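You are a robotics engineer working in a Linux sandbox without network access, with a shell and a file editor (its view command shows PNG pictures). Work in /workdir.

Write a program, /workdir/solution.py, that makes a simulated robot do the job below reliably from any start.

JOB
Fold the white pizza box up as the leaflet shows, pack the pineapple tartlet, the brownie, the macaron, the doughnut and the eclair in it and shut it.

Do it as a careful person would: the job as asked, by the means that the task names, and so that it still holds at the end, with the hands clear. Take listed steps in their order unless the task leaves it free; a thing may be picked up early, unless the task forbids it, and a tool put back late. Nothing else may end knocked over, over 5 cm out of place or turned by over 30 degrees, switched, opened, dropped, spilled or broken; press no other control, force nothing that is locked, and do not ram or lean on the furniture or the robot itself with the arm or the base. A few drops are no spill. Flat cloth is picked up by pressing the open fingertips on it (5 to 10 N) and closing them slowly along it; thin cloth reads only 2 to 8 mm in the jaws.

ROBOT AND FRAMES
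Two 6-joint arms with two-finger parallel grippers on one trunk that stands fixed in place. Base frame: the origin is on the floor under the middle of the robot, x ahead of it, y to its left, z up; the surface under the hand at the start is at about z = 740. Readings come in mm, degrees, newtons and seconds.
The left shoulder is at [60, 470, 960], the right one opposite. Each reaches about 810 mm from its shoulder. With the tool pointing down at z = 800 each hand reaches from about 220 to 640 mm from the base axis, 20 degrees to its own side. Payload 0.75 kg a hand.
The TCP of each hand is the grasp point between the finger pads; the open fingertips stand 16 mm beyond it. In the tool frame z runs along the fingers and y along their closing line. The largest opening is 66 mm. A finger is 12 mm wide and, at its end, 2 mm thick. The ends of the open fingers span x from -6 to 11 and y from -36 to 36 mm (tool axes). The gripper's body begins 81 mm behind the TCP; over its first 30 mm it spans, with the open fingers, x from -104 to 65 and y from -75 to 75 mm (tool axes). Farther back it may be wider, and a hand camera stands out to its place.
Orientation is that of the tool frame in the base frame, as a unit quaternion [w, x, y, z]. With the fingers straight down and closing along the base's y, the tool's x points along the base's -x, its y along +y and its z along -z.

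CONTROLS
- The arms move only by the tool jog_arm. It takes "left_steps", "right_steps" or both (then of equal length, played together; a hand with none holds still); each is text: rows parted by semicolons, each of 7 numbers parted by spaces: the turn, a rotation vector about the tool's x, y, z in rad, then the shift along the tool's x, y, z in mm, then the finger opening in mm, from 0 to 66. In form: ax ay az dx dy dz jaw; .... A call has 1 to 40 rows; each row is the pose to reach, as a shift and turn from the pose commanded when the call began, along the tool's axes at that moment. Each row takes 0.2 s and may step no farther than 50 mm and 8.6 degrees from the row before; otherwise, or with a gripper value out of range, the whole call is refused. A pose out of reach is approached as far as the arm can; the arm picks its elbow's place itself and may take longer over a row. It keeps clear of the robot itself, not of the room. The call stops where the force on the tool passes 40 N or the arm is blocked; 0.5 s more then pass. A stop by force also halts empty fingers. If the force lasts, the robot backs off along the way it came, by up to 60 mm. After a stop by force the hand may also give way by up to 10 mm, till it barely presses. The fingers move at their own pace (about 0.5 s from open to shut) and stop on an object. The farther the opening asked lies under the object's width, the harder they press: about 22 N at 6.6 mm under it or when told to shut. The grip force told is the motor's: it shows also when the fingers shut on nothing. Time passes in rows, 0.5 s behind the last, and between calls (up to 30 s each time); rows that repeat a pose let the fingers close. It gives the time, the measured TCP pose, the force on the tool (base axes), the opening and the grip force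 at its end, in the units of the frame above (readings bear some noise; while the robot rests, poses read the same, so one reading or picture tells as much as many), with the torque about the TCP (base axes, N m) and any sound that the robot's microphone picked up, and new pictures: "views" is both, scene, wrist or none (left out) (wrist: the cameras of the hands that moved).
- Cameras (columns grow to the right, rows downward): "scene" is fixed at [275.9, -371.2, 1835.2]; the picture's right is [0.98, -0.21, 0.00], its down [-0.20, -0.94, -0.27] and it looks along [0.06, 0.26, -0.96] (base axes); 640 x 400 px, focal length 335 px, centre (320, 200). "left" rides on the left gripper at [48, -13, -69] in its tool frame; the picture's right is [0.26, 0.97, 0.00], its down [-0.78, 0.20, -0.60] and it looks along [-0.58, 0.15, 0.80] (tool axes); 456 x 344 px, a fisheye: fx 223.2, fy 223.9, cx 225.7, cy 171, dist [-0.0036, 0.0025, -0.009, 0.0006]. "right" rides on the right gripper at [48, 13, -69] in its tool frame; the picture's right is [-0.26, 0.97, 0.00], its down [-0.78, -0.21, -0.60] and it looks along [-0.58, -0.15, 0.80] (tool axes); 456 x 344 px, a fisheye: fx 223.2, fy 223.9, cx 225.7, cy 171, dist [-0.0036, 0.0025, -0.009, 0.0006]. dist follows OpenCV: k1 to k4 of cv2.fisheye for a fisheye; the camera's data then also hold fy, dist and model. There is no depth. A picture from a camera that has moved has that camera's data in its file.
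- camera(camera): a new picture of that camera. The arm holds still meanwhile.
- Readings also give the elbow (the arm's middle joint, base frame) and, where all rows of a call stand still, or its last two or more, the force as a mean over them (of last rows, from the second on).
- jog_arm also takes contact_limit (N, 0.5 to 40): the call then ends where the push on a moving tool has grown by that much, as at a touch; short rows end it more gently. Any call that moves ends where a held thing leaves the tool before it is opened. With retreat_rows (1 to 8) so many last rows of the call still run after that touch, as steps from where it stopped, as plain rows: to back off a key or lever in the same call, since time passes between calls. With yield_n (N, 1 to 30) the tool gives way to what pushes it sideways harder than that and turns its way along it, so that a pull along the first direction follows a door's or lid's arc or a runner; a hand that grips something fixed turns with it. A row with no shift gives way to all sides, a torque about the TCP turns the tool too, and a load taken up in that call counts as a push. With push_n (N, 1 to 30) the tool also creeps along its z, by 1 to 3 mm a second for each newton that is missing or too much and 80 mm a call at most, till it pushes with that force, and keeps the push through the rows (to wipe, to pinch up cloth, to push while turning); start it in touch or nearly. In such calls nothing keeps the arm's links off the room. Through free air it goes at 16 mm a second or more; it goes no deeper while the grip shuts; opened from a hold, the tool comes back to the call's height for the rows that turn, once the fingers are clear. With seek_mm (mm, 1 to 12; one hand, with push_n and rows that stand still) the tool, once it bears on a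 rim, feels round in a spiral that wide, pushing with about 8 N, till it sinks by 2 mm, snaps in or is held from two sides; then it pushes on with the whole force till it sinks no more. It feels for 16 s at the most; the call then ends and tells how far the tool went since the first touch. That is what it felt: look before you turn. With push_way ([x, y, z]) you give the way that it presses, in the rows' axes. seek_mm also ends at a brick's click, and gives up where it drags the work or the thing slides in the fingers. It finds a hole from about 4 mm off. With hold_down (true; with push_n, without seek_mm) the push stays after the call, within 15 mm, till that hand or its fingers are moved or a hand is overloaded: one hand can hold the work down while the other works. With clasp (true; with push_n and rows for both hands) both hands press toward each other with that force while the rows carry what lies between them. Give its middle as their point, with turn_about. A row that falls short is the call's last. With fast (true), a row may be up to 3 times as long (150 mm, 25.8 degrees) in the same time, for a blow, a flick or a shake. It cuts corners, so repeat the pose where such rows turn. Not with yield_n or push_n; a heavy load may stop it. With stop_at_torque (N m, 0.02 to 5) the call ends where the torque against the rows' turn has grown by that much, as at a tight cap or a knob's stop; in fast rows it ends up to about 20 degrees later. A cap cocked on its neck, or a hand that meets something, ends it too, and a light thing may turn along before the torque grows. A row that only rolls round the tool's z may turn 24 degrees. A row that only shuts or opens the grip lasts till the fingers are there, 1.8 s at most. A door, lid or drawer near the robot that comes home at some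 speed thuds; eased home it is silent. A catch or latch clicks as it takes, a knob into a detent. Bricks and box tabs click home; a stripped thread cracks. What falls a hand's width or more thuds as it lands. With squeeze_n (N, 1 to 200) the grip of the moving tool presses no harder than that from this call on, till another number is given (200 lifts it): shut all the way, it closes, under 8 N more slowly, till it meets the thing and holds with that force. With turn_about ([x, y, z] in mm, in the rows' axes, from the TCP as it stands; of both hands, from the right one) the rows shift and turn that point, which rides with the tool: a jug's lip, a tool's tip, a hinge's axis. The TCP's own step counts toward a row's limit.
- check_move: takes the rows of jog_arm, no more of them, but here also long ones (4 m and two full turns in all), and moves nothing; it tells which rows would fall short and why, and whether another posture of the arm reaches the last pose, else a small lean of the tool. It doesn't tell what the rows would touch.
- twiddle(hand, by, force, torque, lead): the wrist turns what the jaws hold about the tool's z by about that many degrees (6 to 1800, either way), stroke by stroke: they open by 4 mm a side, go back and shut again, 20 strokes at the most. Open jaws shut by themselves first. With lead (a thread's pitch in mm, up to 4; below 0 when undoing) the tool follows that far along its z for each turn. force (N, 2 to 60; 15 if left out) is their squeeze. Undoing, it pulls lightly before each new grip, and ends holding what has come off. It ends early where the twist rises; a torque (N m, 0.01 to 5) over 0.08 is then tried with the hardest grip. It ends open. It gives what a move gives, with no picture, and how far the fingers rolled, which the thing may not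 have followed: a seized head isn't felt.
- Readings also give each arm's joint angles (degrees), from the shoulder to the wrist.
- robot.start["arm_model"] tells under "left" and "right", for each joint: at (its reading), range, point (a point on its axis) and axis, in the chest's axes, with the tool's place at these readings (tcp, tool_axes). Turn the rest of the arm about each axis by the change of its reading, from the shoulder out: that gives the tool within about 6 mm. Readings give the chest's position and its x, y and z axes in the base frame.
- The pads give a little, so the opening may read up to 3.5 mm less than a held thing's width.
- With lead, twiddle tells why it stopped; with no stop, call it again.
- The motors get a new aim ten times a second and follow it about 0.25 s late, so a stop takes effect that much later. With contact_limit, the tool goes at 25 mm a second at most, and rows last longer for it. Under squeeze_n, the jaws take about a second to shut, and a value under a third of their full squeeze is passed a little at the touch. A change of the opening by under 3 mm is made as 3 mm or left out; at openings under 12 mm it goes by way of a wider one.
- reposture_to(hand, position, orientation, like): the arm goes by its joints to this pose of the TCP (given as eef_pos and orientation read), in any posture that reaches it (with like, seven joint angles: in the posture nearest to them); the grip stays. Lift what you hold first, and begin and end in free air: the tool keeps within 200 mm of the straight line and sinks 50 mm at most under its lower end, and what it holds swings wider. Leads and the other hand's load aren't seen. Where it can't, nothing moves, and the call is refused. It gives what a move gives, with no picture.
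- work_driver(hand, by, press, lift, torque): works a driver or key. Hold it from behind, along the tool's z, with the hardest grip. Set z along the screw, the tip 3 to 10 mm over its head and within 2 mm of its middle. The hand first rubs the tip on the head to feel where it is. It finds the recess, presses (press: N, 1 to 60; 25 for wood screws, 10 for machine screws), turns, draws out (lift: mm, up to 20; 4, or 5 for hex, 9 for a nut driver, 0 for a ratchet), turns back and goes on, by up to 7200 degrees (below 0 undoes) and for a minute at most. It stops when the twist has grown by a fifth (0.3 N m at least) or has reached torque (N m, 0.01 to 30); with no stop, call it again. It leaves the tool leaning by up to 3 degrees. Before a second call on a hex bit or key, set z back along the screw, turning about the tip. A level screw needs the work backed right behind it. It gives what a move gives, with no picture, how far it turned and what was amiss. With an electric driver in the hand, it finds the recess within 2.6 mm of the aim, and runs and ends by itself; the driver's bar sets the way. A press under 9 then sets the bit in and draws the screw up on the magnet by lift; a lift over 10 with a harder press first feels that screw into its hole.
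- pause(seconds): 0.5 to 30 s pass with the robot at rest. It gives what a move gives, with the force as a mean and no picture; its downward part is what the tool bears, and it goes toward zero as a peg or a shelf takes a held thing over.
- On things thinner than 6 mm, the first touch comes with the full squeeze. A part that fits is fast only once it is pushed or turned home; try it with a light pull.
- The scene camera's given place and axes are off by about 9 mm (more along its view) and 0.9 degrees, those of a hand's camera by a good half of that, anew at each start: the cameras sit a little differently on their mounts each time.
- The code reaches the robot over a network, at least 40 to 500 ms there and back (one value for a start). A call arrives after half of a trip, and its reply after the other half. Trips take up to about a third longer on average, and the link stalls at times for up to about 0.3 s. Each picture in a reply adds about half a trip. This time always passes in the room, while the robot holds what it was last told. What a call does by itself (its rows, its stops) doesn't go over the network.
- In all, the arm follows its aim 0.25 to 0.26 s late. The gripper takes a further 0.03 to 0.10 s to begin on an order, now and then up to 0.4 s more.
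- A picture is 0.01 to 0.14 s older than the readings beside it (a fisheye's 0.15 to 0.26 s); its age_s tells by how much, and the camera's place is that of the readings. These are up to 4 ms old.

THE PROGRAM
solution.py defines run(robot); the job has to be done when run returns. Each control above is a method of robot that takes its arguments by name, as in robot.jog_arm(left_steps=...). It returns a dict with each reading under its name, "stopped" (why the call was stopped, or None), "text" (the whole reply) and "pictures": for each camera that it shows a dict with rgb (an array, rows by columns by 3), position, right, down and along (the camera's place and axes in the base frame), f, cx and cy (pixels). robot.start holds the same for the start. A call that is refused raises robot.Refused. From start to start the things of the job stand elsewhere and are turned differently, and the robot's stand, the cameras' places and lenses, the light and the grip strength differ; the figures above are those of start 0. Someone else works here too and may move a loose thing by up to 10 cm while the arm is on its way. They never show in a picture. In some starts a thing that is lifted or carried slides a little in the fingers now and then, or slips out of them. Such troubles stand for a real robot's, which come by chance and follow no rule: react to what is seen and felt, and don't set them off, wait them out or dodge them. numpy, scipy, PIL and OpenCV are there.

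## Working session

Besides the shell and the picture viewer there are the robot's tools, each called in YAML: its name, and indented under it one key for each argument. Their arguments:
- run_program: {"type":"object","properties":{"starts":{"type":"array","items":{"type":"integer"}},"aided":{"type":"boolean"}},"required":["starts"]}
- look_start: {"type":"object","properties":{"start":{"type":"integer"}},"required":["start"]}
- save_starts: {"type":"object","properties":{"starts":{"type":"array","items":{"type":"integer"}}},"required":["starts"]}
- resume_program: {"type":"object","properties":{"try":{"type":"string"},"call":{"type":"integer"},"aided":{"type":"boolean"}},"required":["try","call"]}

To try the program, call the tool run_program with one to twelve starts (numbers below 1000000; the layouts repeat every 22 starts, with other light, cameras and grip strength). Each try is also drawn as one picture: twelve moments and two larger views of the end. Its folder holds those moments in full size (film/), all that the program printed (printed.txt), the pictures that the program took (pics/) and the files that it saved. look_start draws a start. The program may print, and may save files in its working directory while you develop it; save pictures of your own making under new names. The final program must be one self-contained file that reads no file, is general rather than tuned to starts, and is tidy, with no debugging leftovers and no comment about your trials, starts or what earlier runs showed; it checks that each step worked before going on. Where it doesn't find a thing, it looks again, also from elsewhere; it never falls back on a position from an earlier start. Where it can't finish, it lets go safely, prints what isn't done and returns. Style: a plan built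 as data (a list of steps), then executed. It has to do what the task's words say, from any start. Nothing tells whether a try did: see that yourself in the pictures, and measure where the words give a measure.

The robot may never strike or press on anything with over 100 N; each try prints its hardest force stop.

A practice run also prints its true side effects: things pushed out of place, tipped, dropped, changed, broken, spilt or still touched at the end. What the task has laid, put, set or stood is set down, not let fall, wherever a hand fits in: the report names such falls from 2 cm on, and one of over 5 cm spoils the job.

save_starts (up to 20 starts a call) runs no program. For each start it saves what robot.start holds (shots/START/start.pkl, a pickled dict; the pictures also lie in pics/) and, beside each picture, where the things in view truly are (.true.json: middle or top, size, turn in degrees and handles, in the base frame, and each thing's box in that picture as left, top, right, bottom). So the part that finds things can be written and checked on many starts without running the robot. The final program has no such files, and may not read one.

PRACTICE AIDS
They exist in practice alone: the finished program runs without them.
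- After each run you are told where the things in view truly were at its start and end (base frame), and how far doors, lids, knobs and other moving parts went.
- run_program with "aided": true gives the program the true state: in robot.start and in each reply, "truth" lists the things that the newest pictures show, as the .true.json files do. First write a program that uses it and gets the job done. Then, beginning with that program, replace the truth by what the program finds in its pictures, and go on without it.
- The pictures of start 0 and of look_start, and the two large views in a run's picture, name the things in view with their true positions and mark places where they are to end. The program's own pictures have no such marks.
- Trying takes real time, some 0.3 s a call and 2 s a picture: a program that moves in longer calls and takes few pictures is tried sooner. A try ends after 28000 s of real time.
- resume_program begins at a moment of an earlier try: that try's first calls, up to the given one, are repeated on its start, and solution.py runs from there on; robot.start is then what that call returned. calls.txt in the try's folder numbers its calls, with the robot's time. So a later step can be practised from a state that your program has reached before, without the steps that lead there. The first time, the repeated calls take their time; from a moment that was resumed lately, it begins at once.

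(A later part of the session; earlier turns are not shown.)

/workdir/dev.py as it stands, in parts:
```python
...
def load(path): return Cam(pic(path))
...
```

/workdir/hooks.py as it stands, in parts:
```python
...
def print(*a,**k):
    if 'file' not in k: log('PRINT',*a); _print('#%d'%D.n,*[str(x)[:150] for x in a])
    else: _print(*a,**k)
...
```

```bash
cd /workdir; cat core/f_folding.py
```

```text
'## Finding and placing the box'
VIEWPOINTS=[{'left':Way((342,90,850),aimed(-50,25),66),'right':Way((342,-360,850),aimed(40,10),66)},
            {'left':Way((442,60,830),aimed(-60,30,80),40),'right':Way((452,-270,830),aimed(60,25,-80),40)},
            {'left':Way((352,30,820),aimed(-40,10,-30),66),'right':Way((352,-290,820),aimed(50,5,20),66)}]
def find_box(rig):
    """Finds the flat blank, and learns the errors of both arms by looking at it from several places."""
    world,sightings=rig.world,0; world.expect_pose([*WORK_MIDDLE,0],20,5)
    for arm in rig.arms.values(): arm.sync()
    for ways in (None,*VIEWPOINTS):
        if ways: rig.move({side:[way.but(free=True,rest=2)] for side,way in ways.items()})
        shots=[rig.shot(side) for side in HANDS]
        for shot in shots: world.see_fingers(shot,rig.arms[shot.camera].width)
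        sightings+=bool(world.find(shots) if sightings else world.search(shots[not ways:]+[rig.shot('scene')],160,50))
    if sightings<3: raise Trouble('the box is not to be seen')
def slide_flat(rig):
    """Drags the blank to its place with the fingertips of both hands."""
    def pressing(side,pose,**more):
        point=rig.at(*spots[side],CARD,pose); out=point-SHOULDER[side]
        return Way(point,aimed(bearing(out),np.clip((length(out[:2])-470)/5,0,42)),14,**more)
    def dragging(side):
        pull=unit(pressing(side,rig.place).at-pressing(side,start).at)*5-8*UP
        return [pressing(side,start+(rig.place-start)*part,force=pull,speed=50) for part in np.linspace(.1,1,10)]
    spots={'left':(0,135 if rig.world.angles['front']<10 else 40),'right':(0,-200)}
    for side,arm in rig.arms.items():
        rig.release(arm); arm.travel(pressing(side,rig.world.pose).up(72,jaw=WIDEST))
    rig.look(*HANDS); start=rig.world.pose.copy()
    rig.move({side:[pressing(side,start).up(20),pressing(side,start,speed=40),pressing(side,start,force=-8*UP,rest=1)] for side in HANDS})
    rig.world.expect_pose(rig.place,12,3); rig.move({side:dragging(side) for side in HANDS})
    rig.move({side:[arm.here,arm.here.up(72,jaw=WIDEST,rest=2)] for side,arm in rig.arms.items()})
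ASTRIDE_FRONT=ry(-12)@aimed(-90,0,-90)
def slide_formed(rig):
    """Takes the box to its place by its front wall."""
    arm,grip=rig.left,(0,103.2,17); rig.park(rig.right); rig.release(arm)
    arm.travel(rig.way(grip,ASTRIDE_FRONT,WIDEST).up(70)); rig.look(*HANDS); way=rig.way(grip,ASTRIDE_FRONT,32)
    arm.go(way.up(50),way.but(speed=60)); arm.go(way.but(jaw=10,pinch=True,rest=4),squeeze_n=15)
    rig.world.expect_pose(rig.place,6,3); way=rig.way(grip,ASTRIDE_FRONT,32)
    arm.go(way.but(jaw=10,pinch=True,speed=70,rest=1)); arm.go(way.but(rest=2),way.up(50),way.up(70,jaw=WIDEST,rest=2),squeeze_n=200)
def bring_to(rig,place):
    """Sees to it that the box stands at the place."""
    rig.place=place
    for _ in range(4):
        if length(rig.world.pose[:2]-place[:2])<9 and abs(rig.world.pose[2]-place[2])<4: return
        (slide_flat if place is FOLDING_PLACE else slide_formed)(rig)
        if not rig.world.find([rig.shot(side) for side in HANDS]): raise Trouble('the box is not to be seen')
    raise Trouble('the box does not come to its place')
def on_panel(rig,name,spot,**angles):
    """A point of a panel, in the box's frame, were the hinges at these angles."""
    R,shift=frames(rig.world.pose,{**rig.world.angles,**angles})[name]
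    return rig.local(R@spot+shift)
def touching(rig,arm,name,angles,spot,R,jaw=0.,finger=0,off=0.,push=0.,force=(0,0,0),**more):
    """The waypoint that lays a fingertip on a spot of a panel's outer face, were the hinges at these angles."""
    axes,shift=frames(rig.world.pose,{**rig.world.angles,**angles})[name]; inward=axes[:,2]
    way=Way(axes@[*spot,0]+shift,rig.axes@R,jaw,finger,force+inward*push,**more)
    way.R=arm.eased(way.plus(-inward*(off+8))).R
    points=np.vstack([solid.points@A.T+at for solid,A,at in finger_solids(way,(finger,) if finger else (1,-1))])
    points=(points-shift)@axes; way.at-=inward*(CARD/2+off+points[outside(name,points)<1,2].max())
    return way
'## Folding flaps that lie flat'
BASE_BY_LEFT=Hold('left',(0,84,CARD+1),aimed(-75,28,-90),17)
BASE_BY_RIGHT=Hold('right',(0,-42,CARD+1),aimed(90,23,90),19)
BACK_BY_LEFT=Hold('left',(0,-125,CARD+1),ry(-10)@aimed(-90,35,-90),18)
class Flap:
    """A flap, and how a hand works on it: at which station of its crease, and turned how.

    Lengths go outward from the crease and up from the table. most_lean is how far the hand can lean back there.
    """
    def __init__(s,name,side,station,heading,height,roll,tilt=0,most_lean=50):
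        s.name,s.side,s.station,s.heading=name,side,station,heading
        s.height,s.roll,s.tilt,s.most_lean=height,roll,tilt,most_lean; s.inner=-np.sign(roll)
    def way(s,rig,out,up,lean,jaw,finger,inward=0.,down=0.,**more):
        A=rig.axes@rz(s.heading)
        return Way(rig.at(*s.station,up)+A[:,0]*out,A@ry(-lean)@rx(s.tilt)@aimed(0,0,s.roll),jaw,finger,A@[-inward,0,-down],**more)
    def over(s,rig):
        angle=rig.world.angles[s.name]
        return s.way(rig,-8,CARD+max(25,10+s.height*sin(angle)),-3,WIDEST,s.inner,rest=2)
    def approach(s,rig):
        rig.arms[s.side].travel(s.over(rig)); rig.look(s.side)
    def stroke(s,rig):
        """Pins the card down with one fingertip, nips the edge with the other and leans back. Tells if it held."""
        def pinning(lean,jaw,inward=0.,down=19.,**more): return s.way(rig,-inset,CARD+1.8*max(0,sin(lean)),lean,jaw,s.inner,inward,down,**more)
        arm,angle=rig.arms[s.side],max(0,rig.world.angles[s.name]); inset=9. if angle<15 else 5.
        span=inset+s.height*cos(angle); wide=min(WIDEST,span+12)
        leans=np.r_[-2.5,-2,-1.5,-.5,1:min(s.most_lean,31):2.5] if angle<4 else np.linspace(2,s.most_lean,13)
        arm.go(pinning(-3,wide,down=0).up(5),pinning(-3,wide,down=0,speed=25),pinning(-3,wide))
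        arm.go(pinning(-3,span-1,5,pinch=True,rest=3),squeeze_n=12 if angle<15 else 20)
        rig.world.expect(10,**{s.name:max(angle,sprung(leans[-1]+angle+6))}); rig.world.loosen(5,1.5)
        arm.go(*[pinning(lean,arm.width-1,10,pinch=True) for lean in leans]); held=arm.width>span-12
        arm.go(pinning(leans[-1],min(WIDEST,arm.width+20),down=14),pinning(leans[-1]*.6,wide,down=8),pinning(5,wide,down=0).up(4),s.over(rig),squeeze_n=200)
        return held
    def behind(s,rig,angle,push=0.,down=0.,off=0.,**more):
        """The outer finger behind the flap at this angle: its pad on the edge at first, later its tip on the face."""
        edge=np.array([s.height*cos(angle)+CARD/2*sin(angle),s.height*sin(angle)+CARD/2*(1-cos(angle))])
        slope=max(81.4,angle); deep=min(13,(edge[1]-1)/sin(slope)) if angle<90 else 13
        out,up=edge[0]-deep*cos(slope)+off,edge[1]-deep*sin(slope)+.8
        return s.way(rig,out,up,-3,45,-s.inner,push*sin(angle),down-push*cos(angle),**more)
    def push_over(s,rig,top):
        """Lifts the flap by strokes until a finger fits behind it, and pushes it over to the angle top."""
        arm=rig.arms[s.side]; s.approach(rig)
        for _ in range(5):
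            if rig.world.angles[s.name]>28: break
            s.stroke(rig); rig.look(s.side)
        else: raise Trouble('the flap does not rise')
        start=min(rig.world.angles[s.name],95); rig.world.expect(25,**{s.name:65}); rig.world.loosen(3,1)
        rising=[s.behind(rig,angle,min(3,(angle-start)*.3),speed=60) for angle in np.linspace(start,100,9)]
        sinking=[s.behind(rig,angle,3,speed=60) for angle in np.arange(115,top-5,15)]
        arm.go(s.behind(rig,start,off=9).up(25),s.behind(rig,start,off=9,speed=60),*rising,*sinking,s.behind(rig,top,3,6*(top>170),speed=40,rest=5))
def fold_wall(rig,flap):
    """Bends a side wall so far over, against its own ears, that it stays upright."""
    def resting(wall,ear): return {flap.name:wall,'frontEar'+flap.name[-1]:ear,'backEar'+flap.name[-1]:ear}
    arm,world=rig.arms[flap.side],rig.world; bring_to(rig,FOLDING_PLACE); rig.hold(BASE_BY_LEFT); flap.push_over(rig,138)
    world.expect(14,**resting(80,-25))
    for force in (0,13,18,22,22,22,24,24):
        if force: arm.go(flap.behind(rig,bent+1,force*.5,force*.55,rest=8))
        u,_,z=rig.local(arm.here.at); bent=bearing([abs(u)-HALF_WIDTH,z-CARD/2])+1.5
        if bent>157: break
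    inside=flap.way(rig,flap.height*.28,flap.height*.72,-3,45,flap.inner,speed=60)
    clear=flap.way(rig,-6,flap.height*.75,-3,45,flap.inner)
    arm.go(*[flap.behind(rig,angle) for angle in np.linspace(bent,85,6)],inside,clear,clear.up(40,jaw=WIDEST,rest=2))
    world.expect(6,**resting(82,-37)); rig.look(*HANDS,otherwise=[resting(68,-8)])
    if world.angles[flap.name]<76: raise Trouble('the wall springs back too far')
def fold_lid_flap(rig,flap,top):
    """Bends a wing or the lip of the lid over to the angle top, from which it springs back to where it is wanted."""
    bring_to(rig,PACKING_PLACE); rig.hold(BACK_BY_LEFT); flap.push_over(rig,top); rest=sprung(top-3)
    clear=flap.behind(rig,rest-8,off=3)
    rig.arms[flap.side].go(*[flap.behind(rig,angle) for angle in np.linspace(top,rest,5)[1:]],clear,clear.up(40,rest=2))
    rig.world.expect(4,**{flap.name:rest}); rig.look(flap.side,otherwise=[{flap.name:35}])
'## Folding the ears and the front wall'
class Corner:
    """A corner of the box, and the hand that works astride of its side wall and ear, tilted along the wall."""
    def __init__(s,ear,tilt=28):
        s.ear,s.wall,s.tilt=ear,PANELS[ear].parent,tilt; s.across,s.along=np.sign(PANELS[ear].pivot[:2]).astype(int)
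        s.side,s.hold=('left',BASE_BY_RIGHT) if s.along>0 else ('right',BASE_BY_LEFT); s.outer=s.across*s.along
    def axes(s,inward=0.): return ry(-s.across*inward)@aimed(-s.along*90,s.tilt)
def lean_wall(rig,corner,goal):
    """Pushes a side wall to the angle goal. Within the play of its crease, from 83 to 93 degrees, it stays so."""
    def astride(angle,face=0,**more):
        u=corner.across*(HALF_WIDTH+38*cos(angle)+face*CARD/2)
        return rig.way((u,corner.along*62,CARD/2+38*sin(angle)),corner.axes(),40,face*corner.outer,**more)
    arm,start,rest=rig.arms[corner.side],rig.world.angles[corner.wall],np.clip(goal,83,92)
    bring_to(rig,FOLDING_PLACE); rig.hold(corner.hold); arm.travel(astride(start).up(38))
    arm.go(astride(start),astride(goal,np.sign(goal-rest),speed=50,rest=2),astride(rest),astride(rest).up(45,rest=2))
    rig.world.expect(3,**{corner.wall:rest}); rig.look(arm.side)
def fold_ear(rig,corner):
    """Pushes an ear round with one finger, low down and far out, so that its wall does not lean in and jam it."""
    def behind(angle,**more):
        height,reach=np.interp(angle,[-30,10,60,130],[20,13,12,20]),np.interp(angle,[60,130],[46,42])
        spot=(corner.across*(HALF_WIDTH+height),corner.along*(103.3+reach))
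        angles={corner.ear:angle,corner.wall:upright+np.interp(angle,[100,150],[0,-3])}
        R=corner.axes(np.interp(angle,[-30,0,60,130],[1,-4,-4,18]))
        return touching(rig,arm,corner.ear,angles,spot,R,np.interp(angle,[60,120],[60,14]),corner.outer,**more)
    arm,world,top=rig.arms[corner.side],rig.world,168.
    if world.angles[corner.wall]>88 and world.angles[corner.ear]<45: lean_wall(rig,corner,68)
    bring_to(rig,FOLDING_PLACE); rig.hold(corner.hold); upright=np.clip(world.angles[corner.wall],80,92)
    arm.travel(behind(min(world.angles[corner.ear],88),off=12).up(60,rest=2)); rig.look(arm.side)
    start,rest=min(world.angles[corner.ear],88),sprung(top)-3; first=behind(start,off=12,speed=80)
    pushing=[behind(angle,push=1.5,speed=60) for angle in np.linspace(start,top,13)]
    leaving=[behind(angle,off=off) for angle,off in zip(np.linspace(top,rest,5)[1:],(0,2,5,10))]
    world.expect(35,**{corner.ear:40}); world.expect(5,**{corner.wall:upright})
    arm.go(first.up(50),first,*pushing,pushing[-1].but(rest=4)); arm.go(*leaving,leaving[-1].up(60,jaw=50,rest=2))
    world.expect(5,**{corner.ear:90}); rig.look(arm.side,otherwise=[{corner.ear:angle} for angle in (-40,10,55)])
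INNER_WALL=Flap('inner','left',(22,INNER_CREASE),90,48.7,90,-14,30)
def raise_front(rig):
    """Lifts the edge of the inner wall, gets a finger under it and takes the whole front up by it."""
    def under(angle,curl=1.,**more):
        angles=dict(front=angle,top=min(9,.6*angle)*curl,inner=lifted+min(22-lifted,angle)*curl)
        spot=(0,INNER_END-np.interp(angle,[0,8,28],[2.6,4.6,22]))
        return touching(rig,arm,'inner',angles,spot,aimed(-90,35,-90),34,1,**more)
    arm,world,lifted=rig.left,rig.world,5.5; bring_to(rig,FOLDING_PLACE); rig.hold(BASE_BY_RIGHT); INNER_WALL.approach(rig)
    if not any(INNER_WALL.stroke(rig) for _ in range(3)): raise Trouble('the edge of the inner wall slips away')
    world.expect(2,inner=lifted,top=1); rig.look('left')
    arm.go(*arm.route(under(0,off=3).back(22)),under(0,off=3,force=-1.5*UP,speed=40)); world.expect(20,front=30)
    arm.go(*[under(angle,push=1,speed=60) for angle in np.linspace(0,88,17)])
    arm.go(under(75,.7),under(60,.4,off=2),under(45,0,off=5),under(42,0,off=5).back(40,rest=2))
    world.expect(5,front=42); world.expect(3,top=2,inner=8); rig.look('left',otherwise=[dict(front=0)])
def roll_front(rig):
    """Stands the front wall up between the fingers and rolls the inner wall over the ears."""
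    def astride(front,roll,off,push=0.,**more):
        angles=dict(front=front,top=roll/2,inner=roll/2); height=np.interp(roll,[60,90,135],[35,30,25])
        span=on_panel(rig,'inner',(0,199,-CARD/2),**angles)-on_panel(rig,'front',(0,HALF_DEPTH+height,-CARD/2-off),**angles)
        R=ry(-np.interp(roll,[90,150],[0,12]))@aimed(-90,np.clip(bearing([-span[1],span[2]]),6,50),-90)
        return touching(rig,arm,'inner',angles,(0,199),R,min(52,length(span)-2),-1,push=push,**{'speed':40,**more})
    arm,world=rig.left,rig.world; front,roll=world.angles['front'],world.angles['top']+world.angles['inner']
    path=[(55,20,8),(70,28,8),(85,36,8),(88,60,5,1),(88,80,4,2),(88,100,3,4),(89,120,2,6),(89,140,1,6)]
    ready=astride(front,roll,10); world.expect(15,front=60,top=25,inner=25)
    arm.go(*arm.route(ready.plus(rig.axes@[0,45,30])),ready.plus(rig.axes@[0,25,0]),ready.but(speed=60))
    arm.go(*[astride(max(front,a),max(roll,b),*rest) for a,b,*rest in path])
def tuck_front(rig):
    """Rolls the inner wall down and works it to and fro between the fingers until both its tabs have clicked home."""
    def outer(v,z,jaw,tilt,**more): return rig.way((0,v,z),ry(-12)@aimed(-90,tilt,-90),jaw,1,**more)
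    arm,world=rig.left,rig.world; bring_to(rig,FOLDING_PLACE); rig.hold(BASE_BY_RIGHT)
    if world.angles['top']+world.angles['inner']<140: roll_front(rig)
    else: arm.go(*arm.route(outer(114,60,44,3)))
    arm.go(outer(111,23,40,3,speed=40),outer(111,15,44,4,force=-2*UP,speed=40,rest=1))
    arm.go(*[outer(109,15,jaw,5,force=-2*UP,rest=1) for jaw in (32,22,15)])
    for _ in range(6):
        home=rig.clicks>=2
        arm.go(outer(108.5,15,10,6,pinch=True,rest=3),outer(108.5,15,10,-6,pinch=True,rest=2),outer(110,15,20,-4,rest=1),outer(110,15,20,6))
        if home: break
    clear=outer(118,17,30,0); arm.go(clear,clear.up(55))
    world.expect(2,front=90,top=83,inner=96); rig.park(arm); rig.look('left',otherwise=[dict(front=55,top=35,inner=35)])
    if rig.clicks<2: raise Trouble('the tabs have not clicked home')
    world.expect(1,**{name:91 for name in HINGES if name.startswith(('side','frontEar'))})
'## The lid'
MIDDLE_BY_LEFT=Hold('left',(0,35,CARD+1),aimed(-90,15,-90),18)
RIM_BY_LEFT=Hold('left',(0,103,RIM),aimed(-90,22,-90),15)
def lift_lid(rig):
    """Swings the lid up by a wing, so far that it stays off the table."""
    def on_wing(back,lid,jaw=3,pinch=True,**more):
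        point=on_panel(rig,'wingN',(-LID_HALF_WIDTH-26,-290,0),back=back,lid=lid,wingN=101)
        return rig.way(point,rx(-.43*(back+lid))@ry(8-back/10)@aimed(180,0,-90),jaw,pinch=pinch,**more)
    arm,world=rig.right,rig.world; bring_to(rig,PACKING_PLACE); rig.hold(MIDDLE_BY_LEFT); start=max(0,world.angles['back'])
    arm.travel(on_wing(start,0,WIDEST,False).up(45,rest=2)); rig.look('right')
    arm.go(on_wing(start,0,46,False,speed=50)); arm.go(on_wing(start,0,rest=6),squeeze_n=12); world.expect(7,back=8)
    if arm.width<.5: raise Trouble('the wing is not between the fingers')
    arm.go(*[on_wing(back,back*.2) for back in np.linspace(start+5,67,8)],slips=0)
    arm.go(*[on_wing(back,back*.1) for back in (50,35,20)],slips=0); clear=on_wing(20,0,40,False,rest=2)
    arm.go(clear,clear.back(50,rest=2),squeeze_n=200); world.expect(5,back=14); world.expect(3,lid=0)
    rig.park(arm); rig.look(*HANDS,otherwise=[dict(back=0)])
def behind_lid(rig,back,lid,**more):
    spot=(0,LID_END+np.interp(back+lid,[5,30,45,105,155],[5,12,14,60,130]))
    return touching(rig,rig.right,'lid',dict(back=back,lid=lid),spot,aimed(90,48,90),**more)
def push_lid(rig,path):
    """Gets behind the lid with the right hand, and pushes it through those angles of the path that lie ahead."""
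    back,lid=rig.world.angles['back'],rig.world.angles['lid']; ready=behind_lid(rig,back,lid,off=min(9,back/3))
    rig.right.go(*rig.right.route(ready.plus(rig.axes@[0,-55,10])),ready.but(speed=50))
    rig.world.expect(15,back=max(back,35)); rig.world.expect(4+path[-1][1]/3,lid=max(lid,path[-1][1]/2))
    rig.right.go(ready,*[behind_lid(rig,max(a,back),max(b,lid)) for a,b in path if a>back+3 or b>lid+3])
BACK_WALL_UP=((20,2),(35,4),(45,6),(60,8),(75,11),(91,15))
def raise_back(rig):
    """Pushes the back wall upright by the lid, and lets both down to where they rest."""
    bring_to(rig,PACKING_PLACE); rig.hold(MIDDLE_BY_LEFT); push_lid(rig,BACK_WALL_UP); clear=behind_lid(rig,22,2,off=6)
    rig.right.go(*[behind_lid(rig,back,4) for back in (75,60,45,33)],clear,clear.plus(rig.axes@[0,-55,10]))
    rig.world.expect(4,back=24); rig.world.expect(3,lid=4); rig.park(rig.right); rig.look(*HANDS,otherwise=[dict(back=10,lid=0)])
def astride_lip(rig,lid,lip,back=87,push=0.,**more):
    """One fingertip on the lid and the other on its lip."""
    upper,lower=(on_panel(rig,name,(0,LID_END+v,-CARD/2),back=back,lid=lid,lip=lip) for name,v in (('lid',28),('lip',-21)))
    span=upper-lower
    return rig.way(upper,aimed(-90,bearing([-span[1],span[2]]),-90),length(span),-1,rig.axes@[0,-push,0],**more)
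def swing_lid_over(rig):
    """The right hand brings the lid from behind until it stands over the box."""
    low=rig.world.angles['back']+rig.world.angles['lid']<120
    if low: rig.hold(RIM_BY_LEFT)
    push_lid(rig,BACK_WALL_UP+((92,25),(92,35))); rig.release(rig.left)
    if low: rig.left.go(rig.left.way.plus(rig.axes@[0,25,15]),rig.way((0,170,150),aimed(-90,20,-90),45))
    rig.right.go(*[behind_lid(rig,91,angle,speed=60) for angle in ((45,55,62) if low else (62,))])
def shut_lid(rig):
    """The left hand takes the lid over and tucks its lip in, while the right one keeps the box from sliding back."""
    left,right,world=rig.left,rig.right,rig.world; bring_to(rig,PACKING_PLACE); swing_lid_over(rig)
    ready=astride_lip(rig,60,50,90); stop=rig.way((0,-111.5,38),aimed(90,48,90),speed=30,rest=2)
    left.go(ready.plus(rig.axes@[0,25,35]),ready.up(10),ready.but(speed=50),astride_lip(rig,68,50,speed=50))
    right.go(behind_lid(rig,91,62,off=12),stop.plus(rig.axes@[0,-10,70],speed=120),stop.plus(rig.axes@[0,-22,10],speed=120),stop)
    path=((68,70,0),(69,95,2),(70,112,3),(72,124,3),(78,124,3),(82,122,3))
    left.go(*[astride_lip(rig,lid,lip,push=push,speed=40) for lid,lip,push in path])
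    opened=left.way.but(jaw=46,force=(0,0,0),R=rig.axes@aimed(-90,25,-90)); pressing=rig.way((0,68,RIM),aimed(-90,3,-90),46,-1,speed=40)
    left.go(opened,opened.but(R=pressing.R),pressing,pressing.but(force=-6*UP,rest=3))
    left.go(pressing,pressing.up(30),pressing.plus(rig.axes@[0,60,110],speed=120)); right.go(stop.plus(rig.axes@[0,-40,0],speed=120))
    world.expect(2,back=89,lid=92,lip=87); world.loosen(4,1); rig.park(left,right)
    rig.look(*HANDS,otherwise=[dict(back=84,lid=66,lip=75),dict(back=47,lid=31,lip=75)])
```

```bash
cd /workdir; cat core/g_packing.py core/h_plan.py hooks.py
```

```text
'## Packing'
Pastry=namedtuple('Pastry','name length width height spot symmetry')
Stand=namedtuple('Stand','foot turn')
TARTLET=Pastry('pineapple tartlet',49,49,25,(-40,-57),0)
BROWNIE=Pastry('brownie',40,40,22,(-40,4),90)
MACARON=Pastry('macaron',42,42,24,(-40,60),0)
DOUGHNUT=Pastry('doughnut',56,56,21,(40,-49),0)
ECLAIR=Pastry('eclair',80,28,22,(42,40),180)
PASTRIES=(TARTLET,BROWNIE,MACARON,DOUGHNUT,ECLAIR)
CARRY_TILT,GRIP_HEIGHT,CARRY_HEIGHT=12.,8.,64.
LEAFLET=np.vstack([block((590,900),(-100,500),(TABLE,)),block((780,900),(-100,500),(TABLE+265,))])
PLATFORM=block((-100,170),(-610,610),(790,833))
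FURNITURE=[Placed(Solid(corners,15.),np.eye(3),np.zeros(3)) for corners in (LEAFLET,PLATFORM)]
def pastry_solid(pastry,stand):
    ring=[(1,1),(1,-1),(-1,1),(-1,-1)] if pastry.symmetry else [(cos(a),sin(a)) for a in range(0,360,30)]
    corners=[(a*pastry.length/2,b*pastry.width/2,z) for a,b in ring for z in (0,pastry.height)]
    return Placed(Solid(np.array(corners)),rz(stand.turn),stand.foot)
def grasp(rig,pastry):
    """The waypoint for taking a pastry that keeps the hand farthest from everything else."""
    arm,stand,options=rig.left,rig.stands[pastry],[]
    around=[pastry_solid(*pair) for pair in rig.stands.items() if pair[0] is not pastry]+box_solids(rig.world.pose,rig.world.angles)[1:]
    for heading in stand.turn+np.arange(0,360,pastry.symmetry or 15):
        way=Way(stand.foot+UP*GRIP_HEIGHT,aimed(heading,CARRY_TILT),min(WIDEST,pastry.width+18)); q=arm.joints(way)
        if q is not None and arm.joints(way.up(70)) is not None:
            room=gap(finger_solids(way),around,12)+arm.clearance(way,FURNITURE,24)
            strain=abs(wrapped(heading-rig.world.pose[2]+90))/30+max(0,abs(q[5])-140)/3+max(0,q[4]-110)/2
            options.append((room-strain,way))
    if not options: raise Trouble(f'the {pastry.name} is out of reach')
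    return max(options,key=lambda option:option[0])[1]
def find_pastries(rig): pass
def pack(rig,pastry):
    arm=rig.left; bring_to(rig,PACKING_PLACE); rig.park(rig.right); rig.release(arm); find_pastries(rig); take=grasp(rig,pastry)
    arm.travel(take.up(70,rest=2)); rig.shot('left'); find_pastries(rig); take=grasp(rig,pastry)
    arm.go(take.up(28,rest=2)); miss=(arm.here.at-arm.way.at)*[1,1,0]
    arm.go(take.plus(-.7*miss,speed=40,rest=1)); arm.go(arm.way.but(jaw=pastry.width,pinch=True,rest=6),squeeze_n=4)
    height=arm.here.at[2]-rig.stands[pastry].foot[2]
    put=rig.way((*pastry.spot,CARD+height),aimed(-90,CARRY_TILT),pastry.width,pinch=True,speed=50)
    def carried(way,**more): return way.up(TABLE+CARRY_HEIGHT+height-way.at[2],**more)
    arm.go(carried(arm.way,speed=80),carried(put,speed=150),put.up(-1.5,rest=1),slips=0)
    clear=arm.way.but(jaw=min(WIDEST,pastry.width+9),pinch=False,rest=2)
    arm.go(clear,clear.up(70,speed=120,rest=2),squeeze_n=200); rig.look('left')
    rig.stands[pastry]=Stand(rig.at(*pastry.spot,CARD),rig.world.pose[2]+90)
'## The plan'
Step=namedtuple('Step','what act arguments check')
def bent(**least): return lambda rig:all(rig.world.angles[name]>angle for name,angle in least.items())
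def packed(pastry): return lambda rig:np.abs(rig.local(rig.stands[pastry].foot)[:2]).max()<90
WALL_F=Flap('sideF','right',(HALF_WIDTH,-60),0,51.2,-90,10)
WALL_N=Flap('sideN','right',(-HALF_WIDTH,-60),180,51.2,-90,-10)
WING_N=Flap('wingN','right',(-LID_HALF_WIDTH,-235),180,43.8,-90)
WING_F=Flap('wingF','right',(LID_HALF_WIDTH,-295),0,43.8,-90,most_lean=45)
LIP=Flap('lip','right',(0,LID_END),-90,43.7,-90)
BACK_N,BACK_F,FRONT_N,FRONT_F=Corner('backEarN'),Corner('backEarF'),Corner('frontEarN'),Corner('frontEarF',35)
PLAN=[Step('find the box',find_box,(),bent()),
      Step('fold up the far side wall',fold_wall,(WALL_F,),bent(sideF=65)),
      Step('fold up the near side wall',fold_wall,(WALL_N,),bent(sideN=65)),
      Step('fold in the near back ear',fold_ear,(BACK_N,),bent(backEarN=72)),
      Step('fold in the far back ear',fold_ear,(BACK_F,),bent(backEarF=72)),
      Step('fold in the near front ear',fold_ear,(FRONT_N,),bent(frontEarN=72)),
      Step('straighten the near side wall',lean_wall,(FRONT_N,96),bent(sideN=78)),
      Step('fold in the far front ear',fold_ear,(FRONT_F,),bent(frontEarF=72)),
      Step('straighten the far side wall',lean_wall,(FRONT_F,96),bent(sideF=78)),
      Step('fold up the front wall',raise_front,(),bent(front=25)),
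      Step('roll the inner wall over until its tabs click',tuck_front,(),bent(front=80,top=65,inner=75)),
      Step('fold the near wing of the lid',fold_lid_flap,(WING_N,176),bent(wingN=80)),
      Step('fold the far wing of the lid',fold_lid_flap,(WING_F,176),bent(wingF=80)),
      Step('fold the lip of the lid',fold_lid_flap,(LIP,138),bent(lip=52)),
      Step('lift the lid off the table',lift_lid,(),bent(back=6)),
      Step('fold up the back wall with the lid',raise_back,(),bent(back=16)),
      *[Step(f'pack the {pastry.name}',pack,(pastry,),packed(pastry)) for pastry in PASTRIES],
      Step('shut the lid',shut_lid,(),bent(back=82,lid=84))]
MOST_TRIES=4
def recover(rig):
    """Lets go, and looks at everything anew from the lookouts."""
    for _ in range(3):
        try:
            rig.let_go()
            if rig.survey(): return
        except (Trouble,rig.robot.Refused): continue
def attempt(rig,step):
    """Does one step, and tells whether it has worked."""
    try:
        step.act(rig,*step.arguments)
    except (Trouble,rig.robot.Refused) as trouble:
        print(f'Trouble with "{step.what}": {trouble}'); recover(rig)
        return False
    return step.check(rig)
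def run(robot):
    rig,tries,done=Rig(robot),Counter(),set()
    while True:
        open_steps=[step for step in PLAN if step not in done or not step.check(rig)]
        if not open_steps or tries[open_steps[0]]>=MOST_TRIES: break
        step=open_steps[0]; tries[step]+=1; done.discard(step)
        if attempt(rig,step): done.add(step)
    if open_steps: recover(rig)
    print('Not done: '+'; '.join(step.what for step in open_steps) if open_steps else 'The box is folded, packed and shut.')
import pickle,traceback,time as _time,os
np.set_printoptions(precision=1,suppress=True,linewidth=200)
TN={'right side':'sideN','left side':'sideF','right front ear':'frontEarN','left front ear':'frontEarF','right back ear':'backEarN','left back ear':'backEarF','front wall':'front','wall top':'top','inner wall':'inner','back wall':'back','right lid wing':'wingN','left lid wing':'wingF','lid flap':'lip'}
class D: n=0; truth={}; things={}; shown={}; rig=None; skip=[]; done=[]; raw={}; gauge=np.array([4.,-2,0]); t=0; note=''
def true_state(o):
    T=o.get('truth') or []; out={}; D.fresh=[]
    if isinstance(T,dict): T=T['things']
    for t in T:
        n=t['name'].replace('white pizza box','').strip()
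        if n=='': out['pose']=np.array([*t['centre'][:2],t['yaw']%360-180]); out['tilt']=t.get('tilt')
        elif 'now' in t: out[TN.get(n,n)]=t['now']
        else: D.things[n]=t; D.fresh.append(n)
    return out
def ints(v): return ','.join('%d'%round(x) for x in v)
def log(*a):
    with open('log.txt','a') as f: print(*a,file=f)
class Counted:
    def __init__(s,robot): s.robot=robot
    def __getattr__(s,k):
        v=getattr(s.robot,k)
        if k in ('start','Refused'): return v
        def call(**kw):
            o=v(**kw); D.n+=1; D.truth=true_state(o); D.t=o.get('t',D.t); D.kw=kw
            if k=='camera': D.raw[kw['camera']]=dict(o['pictures'][kw['camera']])
            return o
        return call
def where():
    f=[x for x in traceback.extract_stack() if x.filename.endswith('solution.py') and x.lineno<CORE_LINES and x.name not in ('move','go','travel','take','run','attempt','<genexpr>')]
    return '%s:%d'%(f[-1].name,f[-1].lineno) if f else ''
def changes():
    T=D.truth; out=[]
    if 'pose' in T and (np.abs(T['pose']-D.shown.get('pose',0)).max()>.5 or T['tilt']): out.append('P'+ints(T['pose'])+(' TILT%s'%T['tilt'] if T['tilt'] else '')); D.shown['pose']=T['pose']
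    for k in HINGES:
        if k in T and abs(T[k]-D.shown.get(k,0))>1.5: out.append('%s=%.0f'%(k,T[k])); D.shown[k]=T[k]
    return out
_take=Rig.take
def take(s,o):
    _take(s,o); out=['#%d t%.0f'%(D.n,D.t),where()]
    for k,a in s.arms.items():
        if k+'_steps' in D.kw:
            h,g=a.here,a.way; out.append(f"|{k[0]} {ints(s.local(h.at))} off {ints(s.axes.T@(h.at-g.at))} w{a.width:.0f}/{g.jaw:.0f} F {ints(o[k+'_ft_force'])}")
    log(*out,*changes(),*[l[:170] for l in o['text'].split('\n') if 'heard' in l or 'out of reach' in l],*(['STOP',o['stopped'][:110]] if o['stopped'] else []))
Rig.take=take
def correct(W):
    T=D.truth
    if 'pose' in T:
        p=T['pose']+D.gauge
        if length((p-W.pose)[:2])>9 or abs(p[2]-W.pose[2])>3: log('   CORRECT pose',W.pose,p); W.expect_pose(p,3,1)
    for k,v in T.items():
        if k in HINGES and abs(v-W.angles[k])>9: log('   CORRECT',k,round(W.angles[k]),v); W.expect(3.,**{k:v})
_find=World.find
def find(W,shots,otherwise=()):
    pickle.dump(dict(x=W.x,P=W.P,mounts=W.mounts,shots=[(s.camera,D.raw[s.camera],s.q) for s in shots],truth=D.truth,known=dict(D.shown),otherwise=otherwise,where=where()),open(f'see{D.n}.pkl','wb'))
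    t0=_time.process_time(); f=_find(W,shots,otherwise); T=D.truth; sp=np.sqrt(np.diag(W.P))[W.BOX[3:]]
    bad=[f'{k}={v:.0f}~{s:.0f}({T[k]:.0f})' for (k,v),s in zip(W.angles.items(),sp) if k in T and abs(v-T[k])>3]
    log('  see',D.n,'+'.join(s.camera[0] for s in shots),f and '%d %.2f m%.0f'%(len(f.marks['kind']),f.share,f.merit),W.pose,'err',W.pose-T['pose'] if 'pose' in T else '?',*bad,'%.1fs'%(_time.process_time()-t0))
    if f and 'pose' in T and 'find_box' in where(): D.gauge=(W.pose-T['pose'])*[1,1,0]
    if 'fix' in MODE and 'find_box' not in where(): correct(W); return f or True
    return f
World.find=find
if 'p' in MODE.split('+'):
    def find_pastries(rig,*a):
        for p in PASTRIES:
            if p.name in D.things and (p not in rig.stands or p.name in D.fresh):
                t=D.things[p.name]; rig.stands[p]=Stand(np.r_[t['centre'][:2]+D.gauge[:2],t['foot_top_z'][0]],t['yaw']+90)
_attempt=attempt
ARM=('command','trend','slack','holding')
def state(rig):
    holds={id(v):k for k,v in globals().items() if isinstance(v,Hold)}
    arms={k:dict(command=a.command,trend=a.trend,slack=a.slack,unsure=a.unsure,holding=holds.get(id(a.holding)),row=(vars(a.row.way),a.row.goal,a.row.aim),q=a.q,width=a.width) for k,a in rig.arms.items()}
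    return dict(x=rig.world.x,P=rig.world.P,mounts=rig.world.mounts,arms=arms,packing=rig.place is PACKING_PLACE,clicks=rig.clicks,stands={p.name:tuple(v) for p,v in rig.stands.items()},done=list(D.done),gauge=D.gauge,things=D.things,shown=D.shown)
def attempt(rig,step):
    if step.what in D.skip: D.skip.remove(step.what); D.done.append(step.what); return True
    if STOP and STOP in step.what: raise SystemExit
    D.done=[w for w in D.done if w!=step.what]
    pickle.dump(state(rig),open(f'st{D.n}.pkl','wb')); log('== STEP',step.what,'at call',D.n); ok=_attempt(rig,step)
    if ok: D.done.append(step.what)
    else: log('== FAILED',step.what); D.fails=getattr(D,'fails',0)+1
    if D.fails>=MOST_FAILS if not ok else False: raise SystemExit
    return ok
_print=print
def print(*a,**k):
    if 'file' not in k: log('PRINT',*a); _print('#%d'%D.n,*[str(x)[:150] for x in a])
    else: _print(*a,**k)
def restored(robot,path):
    d=pickle.load(open(path,'rb')); start=robot.start; real=World.__init__
    def init(s,_): real(s,pickle.load(open('/workdir/shots/0/start.pkl','rb'))); s.x,s.P,s.mounts=d['x'],d['P'],d['mounts']
    World.__init__=init; _init=Rig.__init__
    class Started(Counted): start=property(lambda s:{**start,**{k+n:v for k,a in d['arms'].items() for n,v in (('_joint angles',list(np.insert(a['q'],2,0))),('_eef_pos',list(forward(k,a['q'])[0])),('_width',a['width']))}})
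    def rig_init(s,r):
        _init(s,r); s.place=PACKING_PLACE if d['packing'] else FOLDING_PLACE; s.clicks=d['clicks']; s.stands={p:Stand(*d['stands'][p.name]) for p in PASTRIES if p.name in d['stands']}
        for k,v in d['arms'].items():
            a=s.arms[k]; a.command,a.trend,a.slack=v['command'],v['trend'],v['slack']; a.unsure=v.get('unsure',False); a.holding=globals().get(v['holding']); a.row=Row(Way(**v['row'][0]),*v['row'][1:])
    Rig.__init__=rig_init; D.skip=list(d['done']); D.gauge=d['gauge']; D.things=d['things']; D.shown=d['shown']
    return Started(robot)
_run=run
def run(robot):
    true_state(robot.start)
    if RESUME: D.n=int(RESUME[1]); robot=restored(robot,f'/workdir/runs/{RESUME[0]}/st{RESUME[1]}.pkl')
    else: robot=Counted(robot)
    try: _run(robot)
    except SystemExit: pass
    _print('end t%.0f'%D.t,'cpu%.0f'%_time.process_time(),len(D.done),'steps')
```

```bash
cd /workdir; cat plab.py lab.py ed.py; cat dry.py; ls shots/0 shots/0/pics; python - <<'E'
import json
d=json.load(open('/workdir/shots/0/pics/'+[f for f in __import__('os').listdir('/workdir/shots/0/pics') if 'left' in f and 'true' in f][0]))
print(json.dumps(d)[:2500])
E
```

```text
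from lab import *
def world_of(d):
    W=World(start(0)); W.x,W.P,W.mounts=d['x'],d['P'],d['mounts']; return W
def shot_of(W,f):
    data=json.load(open(f)); data['rgb']=png(f[:-4]+'png'); p=Picture(data); eye,M=W.mounts['left']; R=p.R@M.T
    return Shot('left',p,inverse('left',p.eye-R@eye,R))
def dataset():
    out=[]
    for st,nums in ((0,((342,348),(350,357),(359,365),(367,374),(376,382))),(19,((318,324),(326,333),(335,341),(343,350),(352,358))),(8,None)):
        d=rundir(61,st); calls=[int(l.split()[-1]) for l in open(d+'/log.txt') if 'STEP pack' in l or 'STEP shut' in l][:6]
        S=[pickle.load(open(f'{d}/st{c}.pkl','rb')) for c in calls]
        if not nums:
            fs=sorted(glob.glob(d+'/pics/*_left.json')); k=[i for i,f in enumerate(fs) if json.load(open(f))['position'][1]>230 and 880<json.load(open(f))['position'][2]<915 and i>30][:5]
            nums=[[int(os.path.basename(fs[j])[:3]) for j in (i,i+1)] for i in k]
        T0=truth(st)
        for k,pair in enumerate(nums):
            for j,n in enumerate(pair):
                s=S[k+1]; W=world_of(s); T={}
                for i,p in enumerate(PASTRIES):
                    t=s['things'][p.name] if i<k+j else T0[p.name]; T[p]=(np.array(t['centre'][:2])+s['gauge'][:2],t['yaw']+90)
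                out.append((f'{st}/{n}',W.view(shot_of(W,f'{d}/pics/{n}_left.json')),T,W))
    return out
"""Offline helpers on top of the core modules."""
import sys,json,pickle,glob,os,time
os.environ.setdefault('OMP_NUM_THREADS','1'); os.environ.setdefault('OPENBLAS_NUM_THREADS','1')
from PIL import Image
for _f in sorted(glob.glob('/workdir/core/*.py')): exec(compile(open(_f).read(),_f,'exec'),globals())
np.set_printoptions(precision=1,suppress=True,linewidth=170)
def start(i): return pickle.load(open(f'/workdir/shots/{i%22}/start.pkl','rb'))
def truth(i):
    return {t['name'].replace('white pizza ',''):t for c in ['scene','left','right'] for t in json.load(open(f'/workdir/shots/{i%22}/pics/000_{c}.true.json'))['things']}
def true_pose(i): t=truth(i)['box']; return np.array([*t['centre'][:2],t['yaw']%360-180])
def sheet(ims,cols,out='/workdir/v/a.png',scale=1.0):
    ims=[cv2.resize(i,None,fx=scale,fy=scale,interpolation=cv2.INTER_CUBIC if scale>1 else cv2.INTER_AREA) if scale!=1 else i for i in ims]
    h=max(i.shape[0] for i in ims); w=max(i.shape[1] for i in ims)
    W=np.zeros((h*((len(ims)+cols-1)//cols),w*cols,3),np.uint8)
    for k,i in enumerate(ims): W[h*(k//cols):h*(k//cols)+i.shape[0],w*(k%cols):w*(k%cols)+i.shape[1]]=i
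    Image.fromarray(W).save(out)
def rundir(n,s='*'): return glob.glob(f'/workdir/runs/{int(n):03d}_start{s}')[0]
def png(path): return np.array(Image.open(path).convert('RGB'))
def label(im,text): im=im.copy(); cv2.putText(im,text,(4,16),0,.55,(255,255,0),2); return im
def draw(picture,pose,angles,col=(255,0,0),im=None,scale=1):
    im=cv2.resize(picture.rgb,None,fx=scale,fy=scale,interpolation=cv2.INTER_CUBIC) if im is None else im
    for o in outlines(pose,angles):
        for a,b in zip(o,np.roll(o,-1,0)):
            P=np.linspace(a,b,max(2,int(length(a-b)/4))); P=P[(P-picture.eye)@picture.R[:,2]>5]
            for x,y in (picture.project(P)+.5)*scale-.5:
                if 0<=x<im.shape[1]-1 and 0<=y<im.shape[0]-1: im[int(round(y)),int(round(x))]=col
    return im
def sub(p,*pairs):
    p=p if '/' in p or p.endswith('.py') else __import__('glob').glob(f'/workdir/core/{p}_*.py')[0]; t=open(p).read()
    for a,b in pairs:
        assert t.count(a)>=1,a; t=t.replace(a,b)
    open(p,'w').write(t)
def between(p,first,last,new):
    p=p if '/' in p or p.endswith('.py') else __import__('glob').glob(f'/workdir/core/{p}_*.py')[0]; t=open(p).read(); a=t.index(first); b=t.index(last,a) if last else len(t)
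    open(p,'w').write(t[:a]+new+t[b:])
"""python dry.py LAYOUT [limit] [f] : runs the core on ideal arms with a box that does as expected; prints small gaps."""
exec(open("/workdir/lab.py").read())
import traceback
LAY=int(sys.argv[1]); LIMIT=float(sys.argv[2]) if len(sys.argv)>2 else 8; FING='f' in sys.argv[3:]; ONLY=[a[5:] for a in sys.argv if a.startswith('only=')]
SHIFT=[np.array(eval(a[6:])) for a in sys.argv if a.startswith('shift=')]
if SHIFT: FOLDING_PLACE+=SHIFT[0]; PACKING_PLACE+=SHIFT[0]
FOREARM_SOLID=Solid(block((0,300),(-32,32),(-30,30)),12.); PARTS=['finger+','finger-','rail','wrist','mount','camera','forearm']
def solids(side,q,jaw):
    p,R,pts,ax=linkage(side,q); w=Way(p,R,jaw); w=w.plus(w.tip); x=unit(pts[3]-pts[2]); y=ax[2]*JOINT_SIGNS[side][2]
    return finger_solids(w)+palm_solids(w)+[Placed(FOREARM_SOLID,np.array([x,y,np.cross(x,y)]).T,pts[2])]
def least(A,B,most):
    return min(((gap([a],[b],most),i,j) for i,a in enumerate(A) for j,b in enumerate(B)),key=lambda t:t[0])
class Dry:
    class Refused(Exception): pass
    def __init__(s): s.start=start(LAY); s.t=0; s.calls=0; s.pics=0
    def reply(s):
        o=dict(s.start,t=s.t,stopped=None,text='heard: click' if any(f.name=='tuck_front' for f in traceback.extract_stack()) and s.rig.left.row.way.pinch+(s.rig.left.row.way.jaw==20) else '',pictures={})
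        for k,a in s.rig.arms.items():
            q=a.row.goal
            if k=='right' and any(f.name=='fold_wall' for f in traceback.extract_stack()) and a.row.way.force[2]<-8 and not a.row.way.pinch and a.row.way.jaw==45: w=a.way.up(-4); q=a.world.readings(k,w.tcp,w.R)
            o[k+'_joint angles']=list(np.insert(q,2,0)); o[k+'_eef_pos']=list(forward(k,q)[0]); o[k+'_width']=max(a.row.way.jaw,0)
        return o
    def jog_arm(s,views='none',**kw):
        rig=s.rig; W=rig.world; worst={}; n=max(len(v) for v in sent.values()); box=box_solids(W.pose,W.angles); s.calls+=1; s.t+=n*.2+.8
        def note(key,d,what):
            if d<LIMIT and (key not in worst or d<worst[key][0]): worst[key]=(round(float(d)),what,f'{i}/{n}')
        for i in (list(range(0,n,2))+[n-1] if not ONLY or any(f.name in ONLY for f in traceback.extract_stack()) else []):
            S={k:solids(k,(sent[k][i] if k in sent else a.row).goal,(sent[k][i] if k in sent else a.row).way.jaw) for k,a in rig.arms.items()}
            for k in sent:
                row=sent[k][i]; aim=solids(k,row.aim,row.way.jaw)
                d,a,b=least(aim,FURNITURE[1:],LIMIT+18); note(k+' platform-18',d-18,PARTS[a])
                d,a,b=least(S[k],FURNITURE[:1],LIMIT); note(k+' leaflet',d,PARTS[a])
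                note(k+' table',min((x.points@R.T+t)[:,2].min() for x,R,t in S[k][2:])-TABLE,'')
                d,a,b=least(S[k][2:],box,LIMIT); note(k+' body',d,PARTS[a+2]+'/'+NAMES[b])
                if FING:
                    for j,nm in enumerate(NAMES):
                        d,a,b=least(S[k][:2],box[j:j+1],4)
                        if d<4: note(k+' '+nm,d,PARTS[a])
                note(k+' q3aim-17',row.aim[2]-17,''); note(k+' q5aim',min(row.aim[4]-5,134-row.aim[4]),''); note(k+' q2',78-row.aim[1],'')
            d,a,b=least(S['left'],S['right'],LIMIT+15); note('hands-15',d-15,PARTS[a]+'/'+PARTS[b])
        f=[x for x in traceback.extract_stack() if '/core/' in x.filename and x.name not in ('move','go','<genexpr>')]
        if worst: print('  ',s.calls,f[-1].name,f[-1].lineno,*[f'| {k} {v[0]} {v[1]} {v[2]}' for k,v in worst.items()])
        sent.clear(); return s.reply()
    def camera(s,camera): s.pics+=1; return dict(pictures={camera:s.start['pictures'][camera]})
    def __getattr__(s,k): return lambda **kw:s.reply()
robot=Dry(); _init=Rig.__init__; sent={}; _text=Arm.text
def init(s,r): _init(s,r); robot.rig=s
Rig.__init__=init
def text(s,rows): sent[s.side]=rows; return _text(s,rows)
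Arm.text=text
Rig.shot=lambda s,camera:(robot.camera(camera),Shot(camera,None,None))[1]
World.see_fingers=lambda *a:None
World.find=lambda *a,**k:True
def found(s,*a): s.expect_pose(true_pose(LAY),1,1); return True
World.search=found
def find_pastries(rig,*a):
    for p in PASTRIES:
        t=truth(LAY)[p.name]; rig.stands.setdefault(p,Stand(np.r_[t['centre'][:2],744.],t['yaw']+90))
_attempt=attempt
def attempt(rig,step):
    if not ONLY: print(step.what,round(robot.t))
    return _attempt(rig,step)
run(robot); print(LAY,'time',round(robot.t),'calls',robot.calls,'pics',robot.pics,'cpu',round(time.process_time()))
shots/0:
pics
start.pkl

shots/0/pics:
000_left.json
000_left.png
000_left.true.json
000_right.json
000_right.png
000_right.true.json
000_scene.json
000_scene.png
000_scene.true.json
{"time_s": 0.0, "things": [{"name": "white pizza box", "centre": [472.0, -190.0, 741.0], "size": [203.0, 213.0, 3.0], "yaw": 179.0, "tilt": 0, "foot_top_z": [740.0, 743.0], "box": [-19, -1, 52, 120]}, {"name": "pineapple tartlet", "centre": [375.0, 373.0, 756.0], "size": [49.0, 49.0, 25.0], "yaw": 167.0, "tilt": 0, "foot_top_z": [744.0, 769.0], "box": [203, 10, 237, 41]}, {"name": "white pizza box inside", "top": [472.0, -192.0, 743.0], "size": [176.0, 176.0], "yaw": 179.0}, {"name": "brownie", "centre": [474.0, 351.0, 755.0], "size": [40.0, 40.0, 22.0], "yaw": 179.0, "tilt": 0, "foot_top_z": [744.0, 766.0], "box": [178, 66, 207, 97]}, {"name": "macaron", "centre": [351.0, 295.0, 756.0], "size": [42.0, 42.0, 24.0], "yaw": 167.0, "tilt": 0, "foot_top_z": [744.0, 768.0], "box": [156, -12, 190, 19]}, {"name": "doughnut", "centre": [342.0, 216.0, 754.0], "size": [56.0, 56.0, 21.0], "yaw": 167.0, "tilt": 0, "foot_top_z": [744.0, 765.0], "box": [104, -26, 150, 16]}, {"name": "eclair", "centre":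 [446.0, 231.0, 755.0], "size": [28.0, 80.0, 22.0], "yaw": 175.0, "tilt": 0, "foot_top_z": [744.0, 766.0], "box": [101, 38, 153, 72]}, {"name": "white pizza box right front ear", "centre": [348.0, -55.0, 741.0], "handles": [[353.0, -33.0, 741.0]], "moves": "turns", "axis": [1.0, -0.02, 0.0], "pivot": [347.0, -85.0, 741.0], "now": -0.0, "shut_open": [90.0, 0.0], "box": [3, -15, 49, 38]}, {"name": "baking tray", "centre": [406.0, 286.0, 746.0], "size": [200.0, 250.0, 12.0], "yaw": 167.0, "tilt": 0, "foot_top_z": [740.0, 752.0], "box": [76, -48, 265, 122]}, {"name": "white pizza box right side", "centre": [345.0, -188.0, 741.0], "moves": "turns", "axis": [0.02, 1.0, 0.0], "pivot": [371.0, -188.0, 741.0], "now": 0.0, "shut_open": [90.0, 0.0], "box": [6, 2, 26, 30]}, {"name": "white pizza box front wall", "centre": [475.0, -58.0, 741.0], "moves": "turns", "axis": [1.0, -0.02, 0.0], "pivot": [475.0, -84.0, 741.0], "now": -0.0, "shut_open": [90.0, 0.0], "box": [-12, -3, 64, 122]}, {"name": "white pizza box wall top", "centre": [476.0, -29.0, 741.0], "moves": "turns", "axis": [1.0, -0.02, 0.0], "pivot": [476.0, -33.0, 741.0], "now": -0.0, "shut_open": [90.0, 0.0], "box": [2, 6, 60, 116]}, {"name": "white pizza box inner wall", "centre": [476.0, -1.0, 741.0], "handles": [[476.0, 16.0, 741.0]], "moves": "turns", "axis": [1.0, -0.02, 0.0], "pivot": [476.0, -26.0, 741.0], "now": 0.0, "shut_open": [90.0, 0.0], "box": [3, 0, 76, 119]}, {"name": "white pizza box right back ear", "centre"
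```

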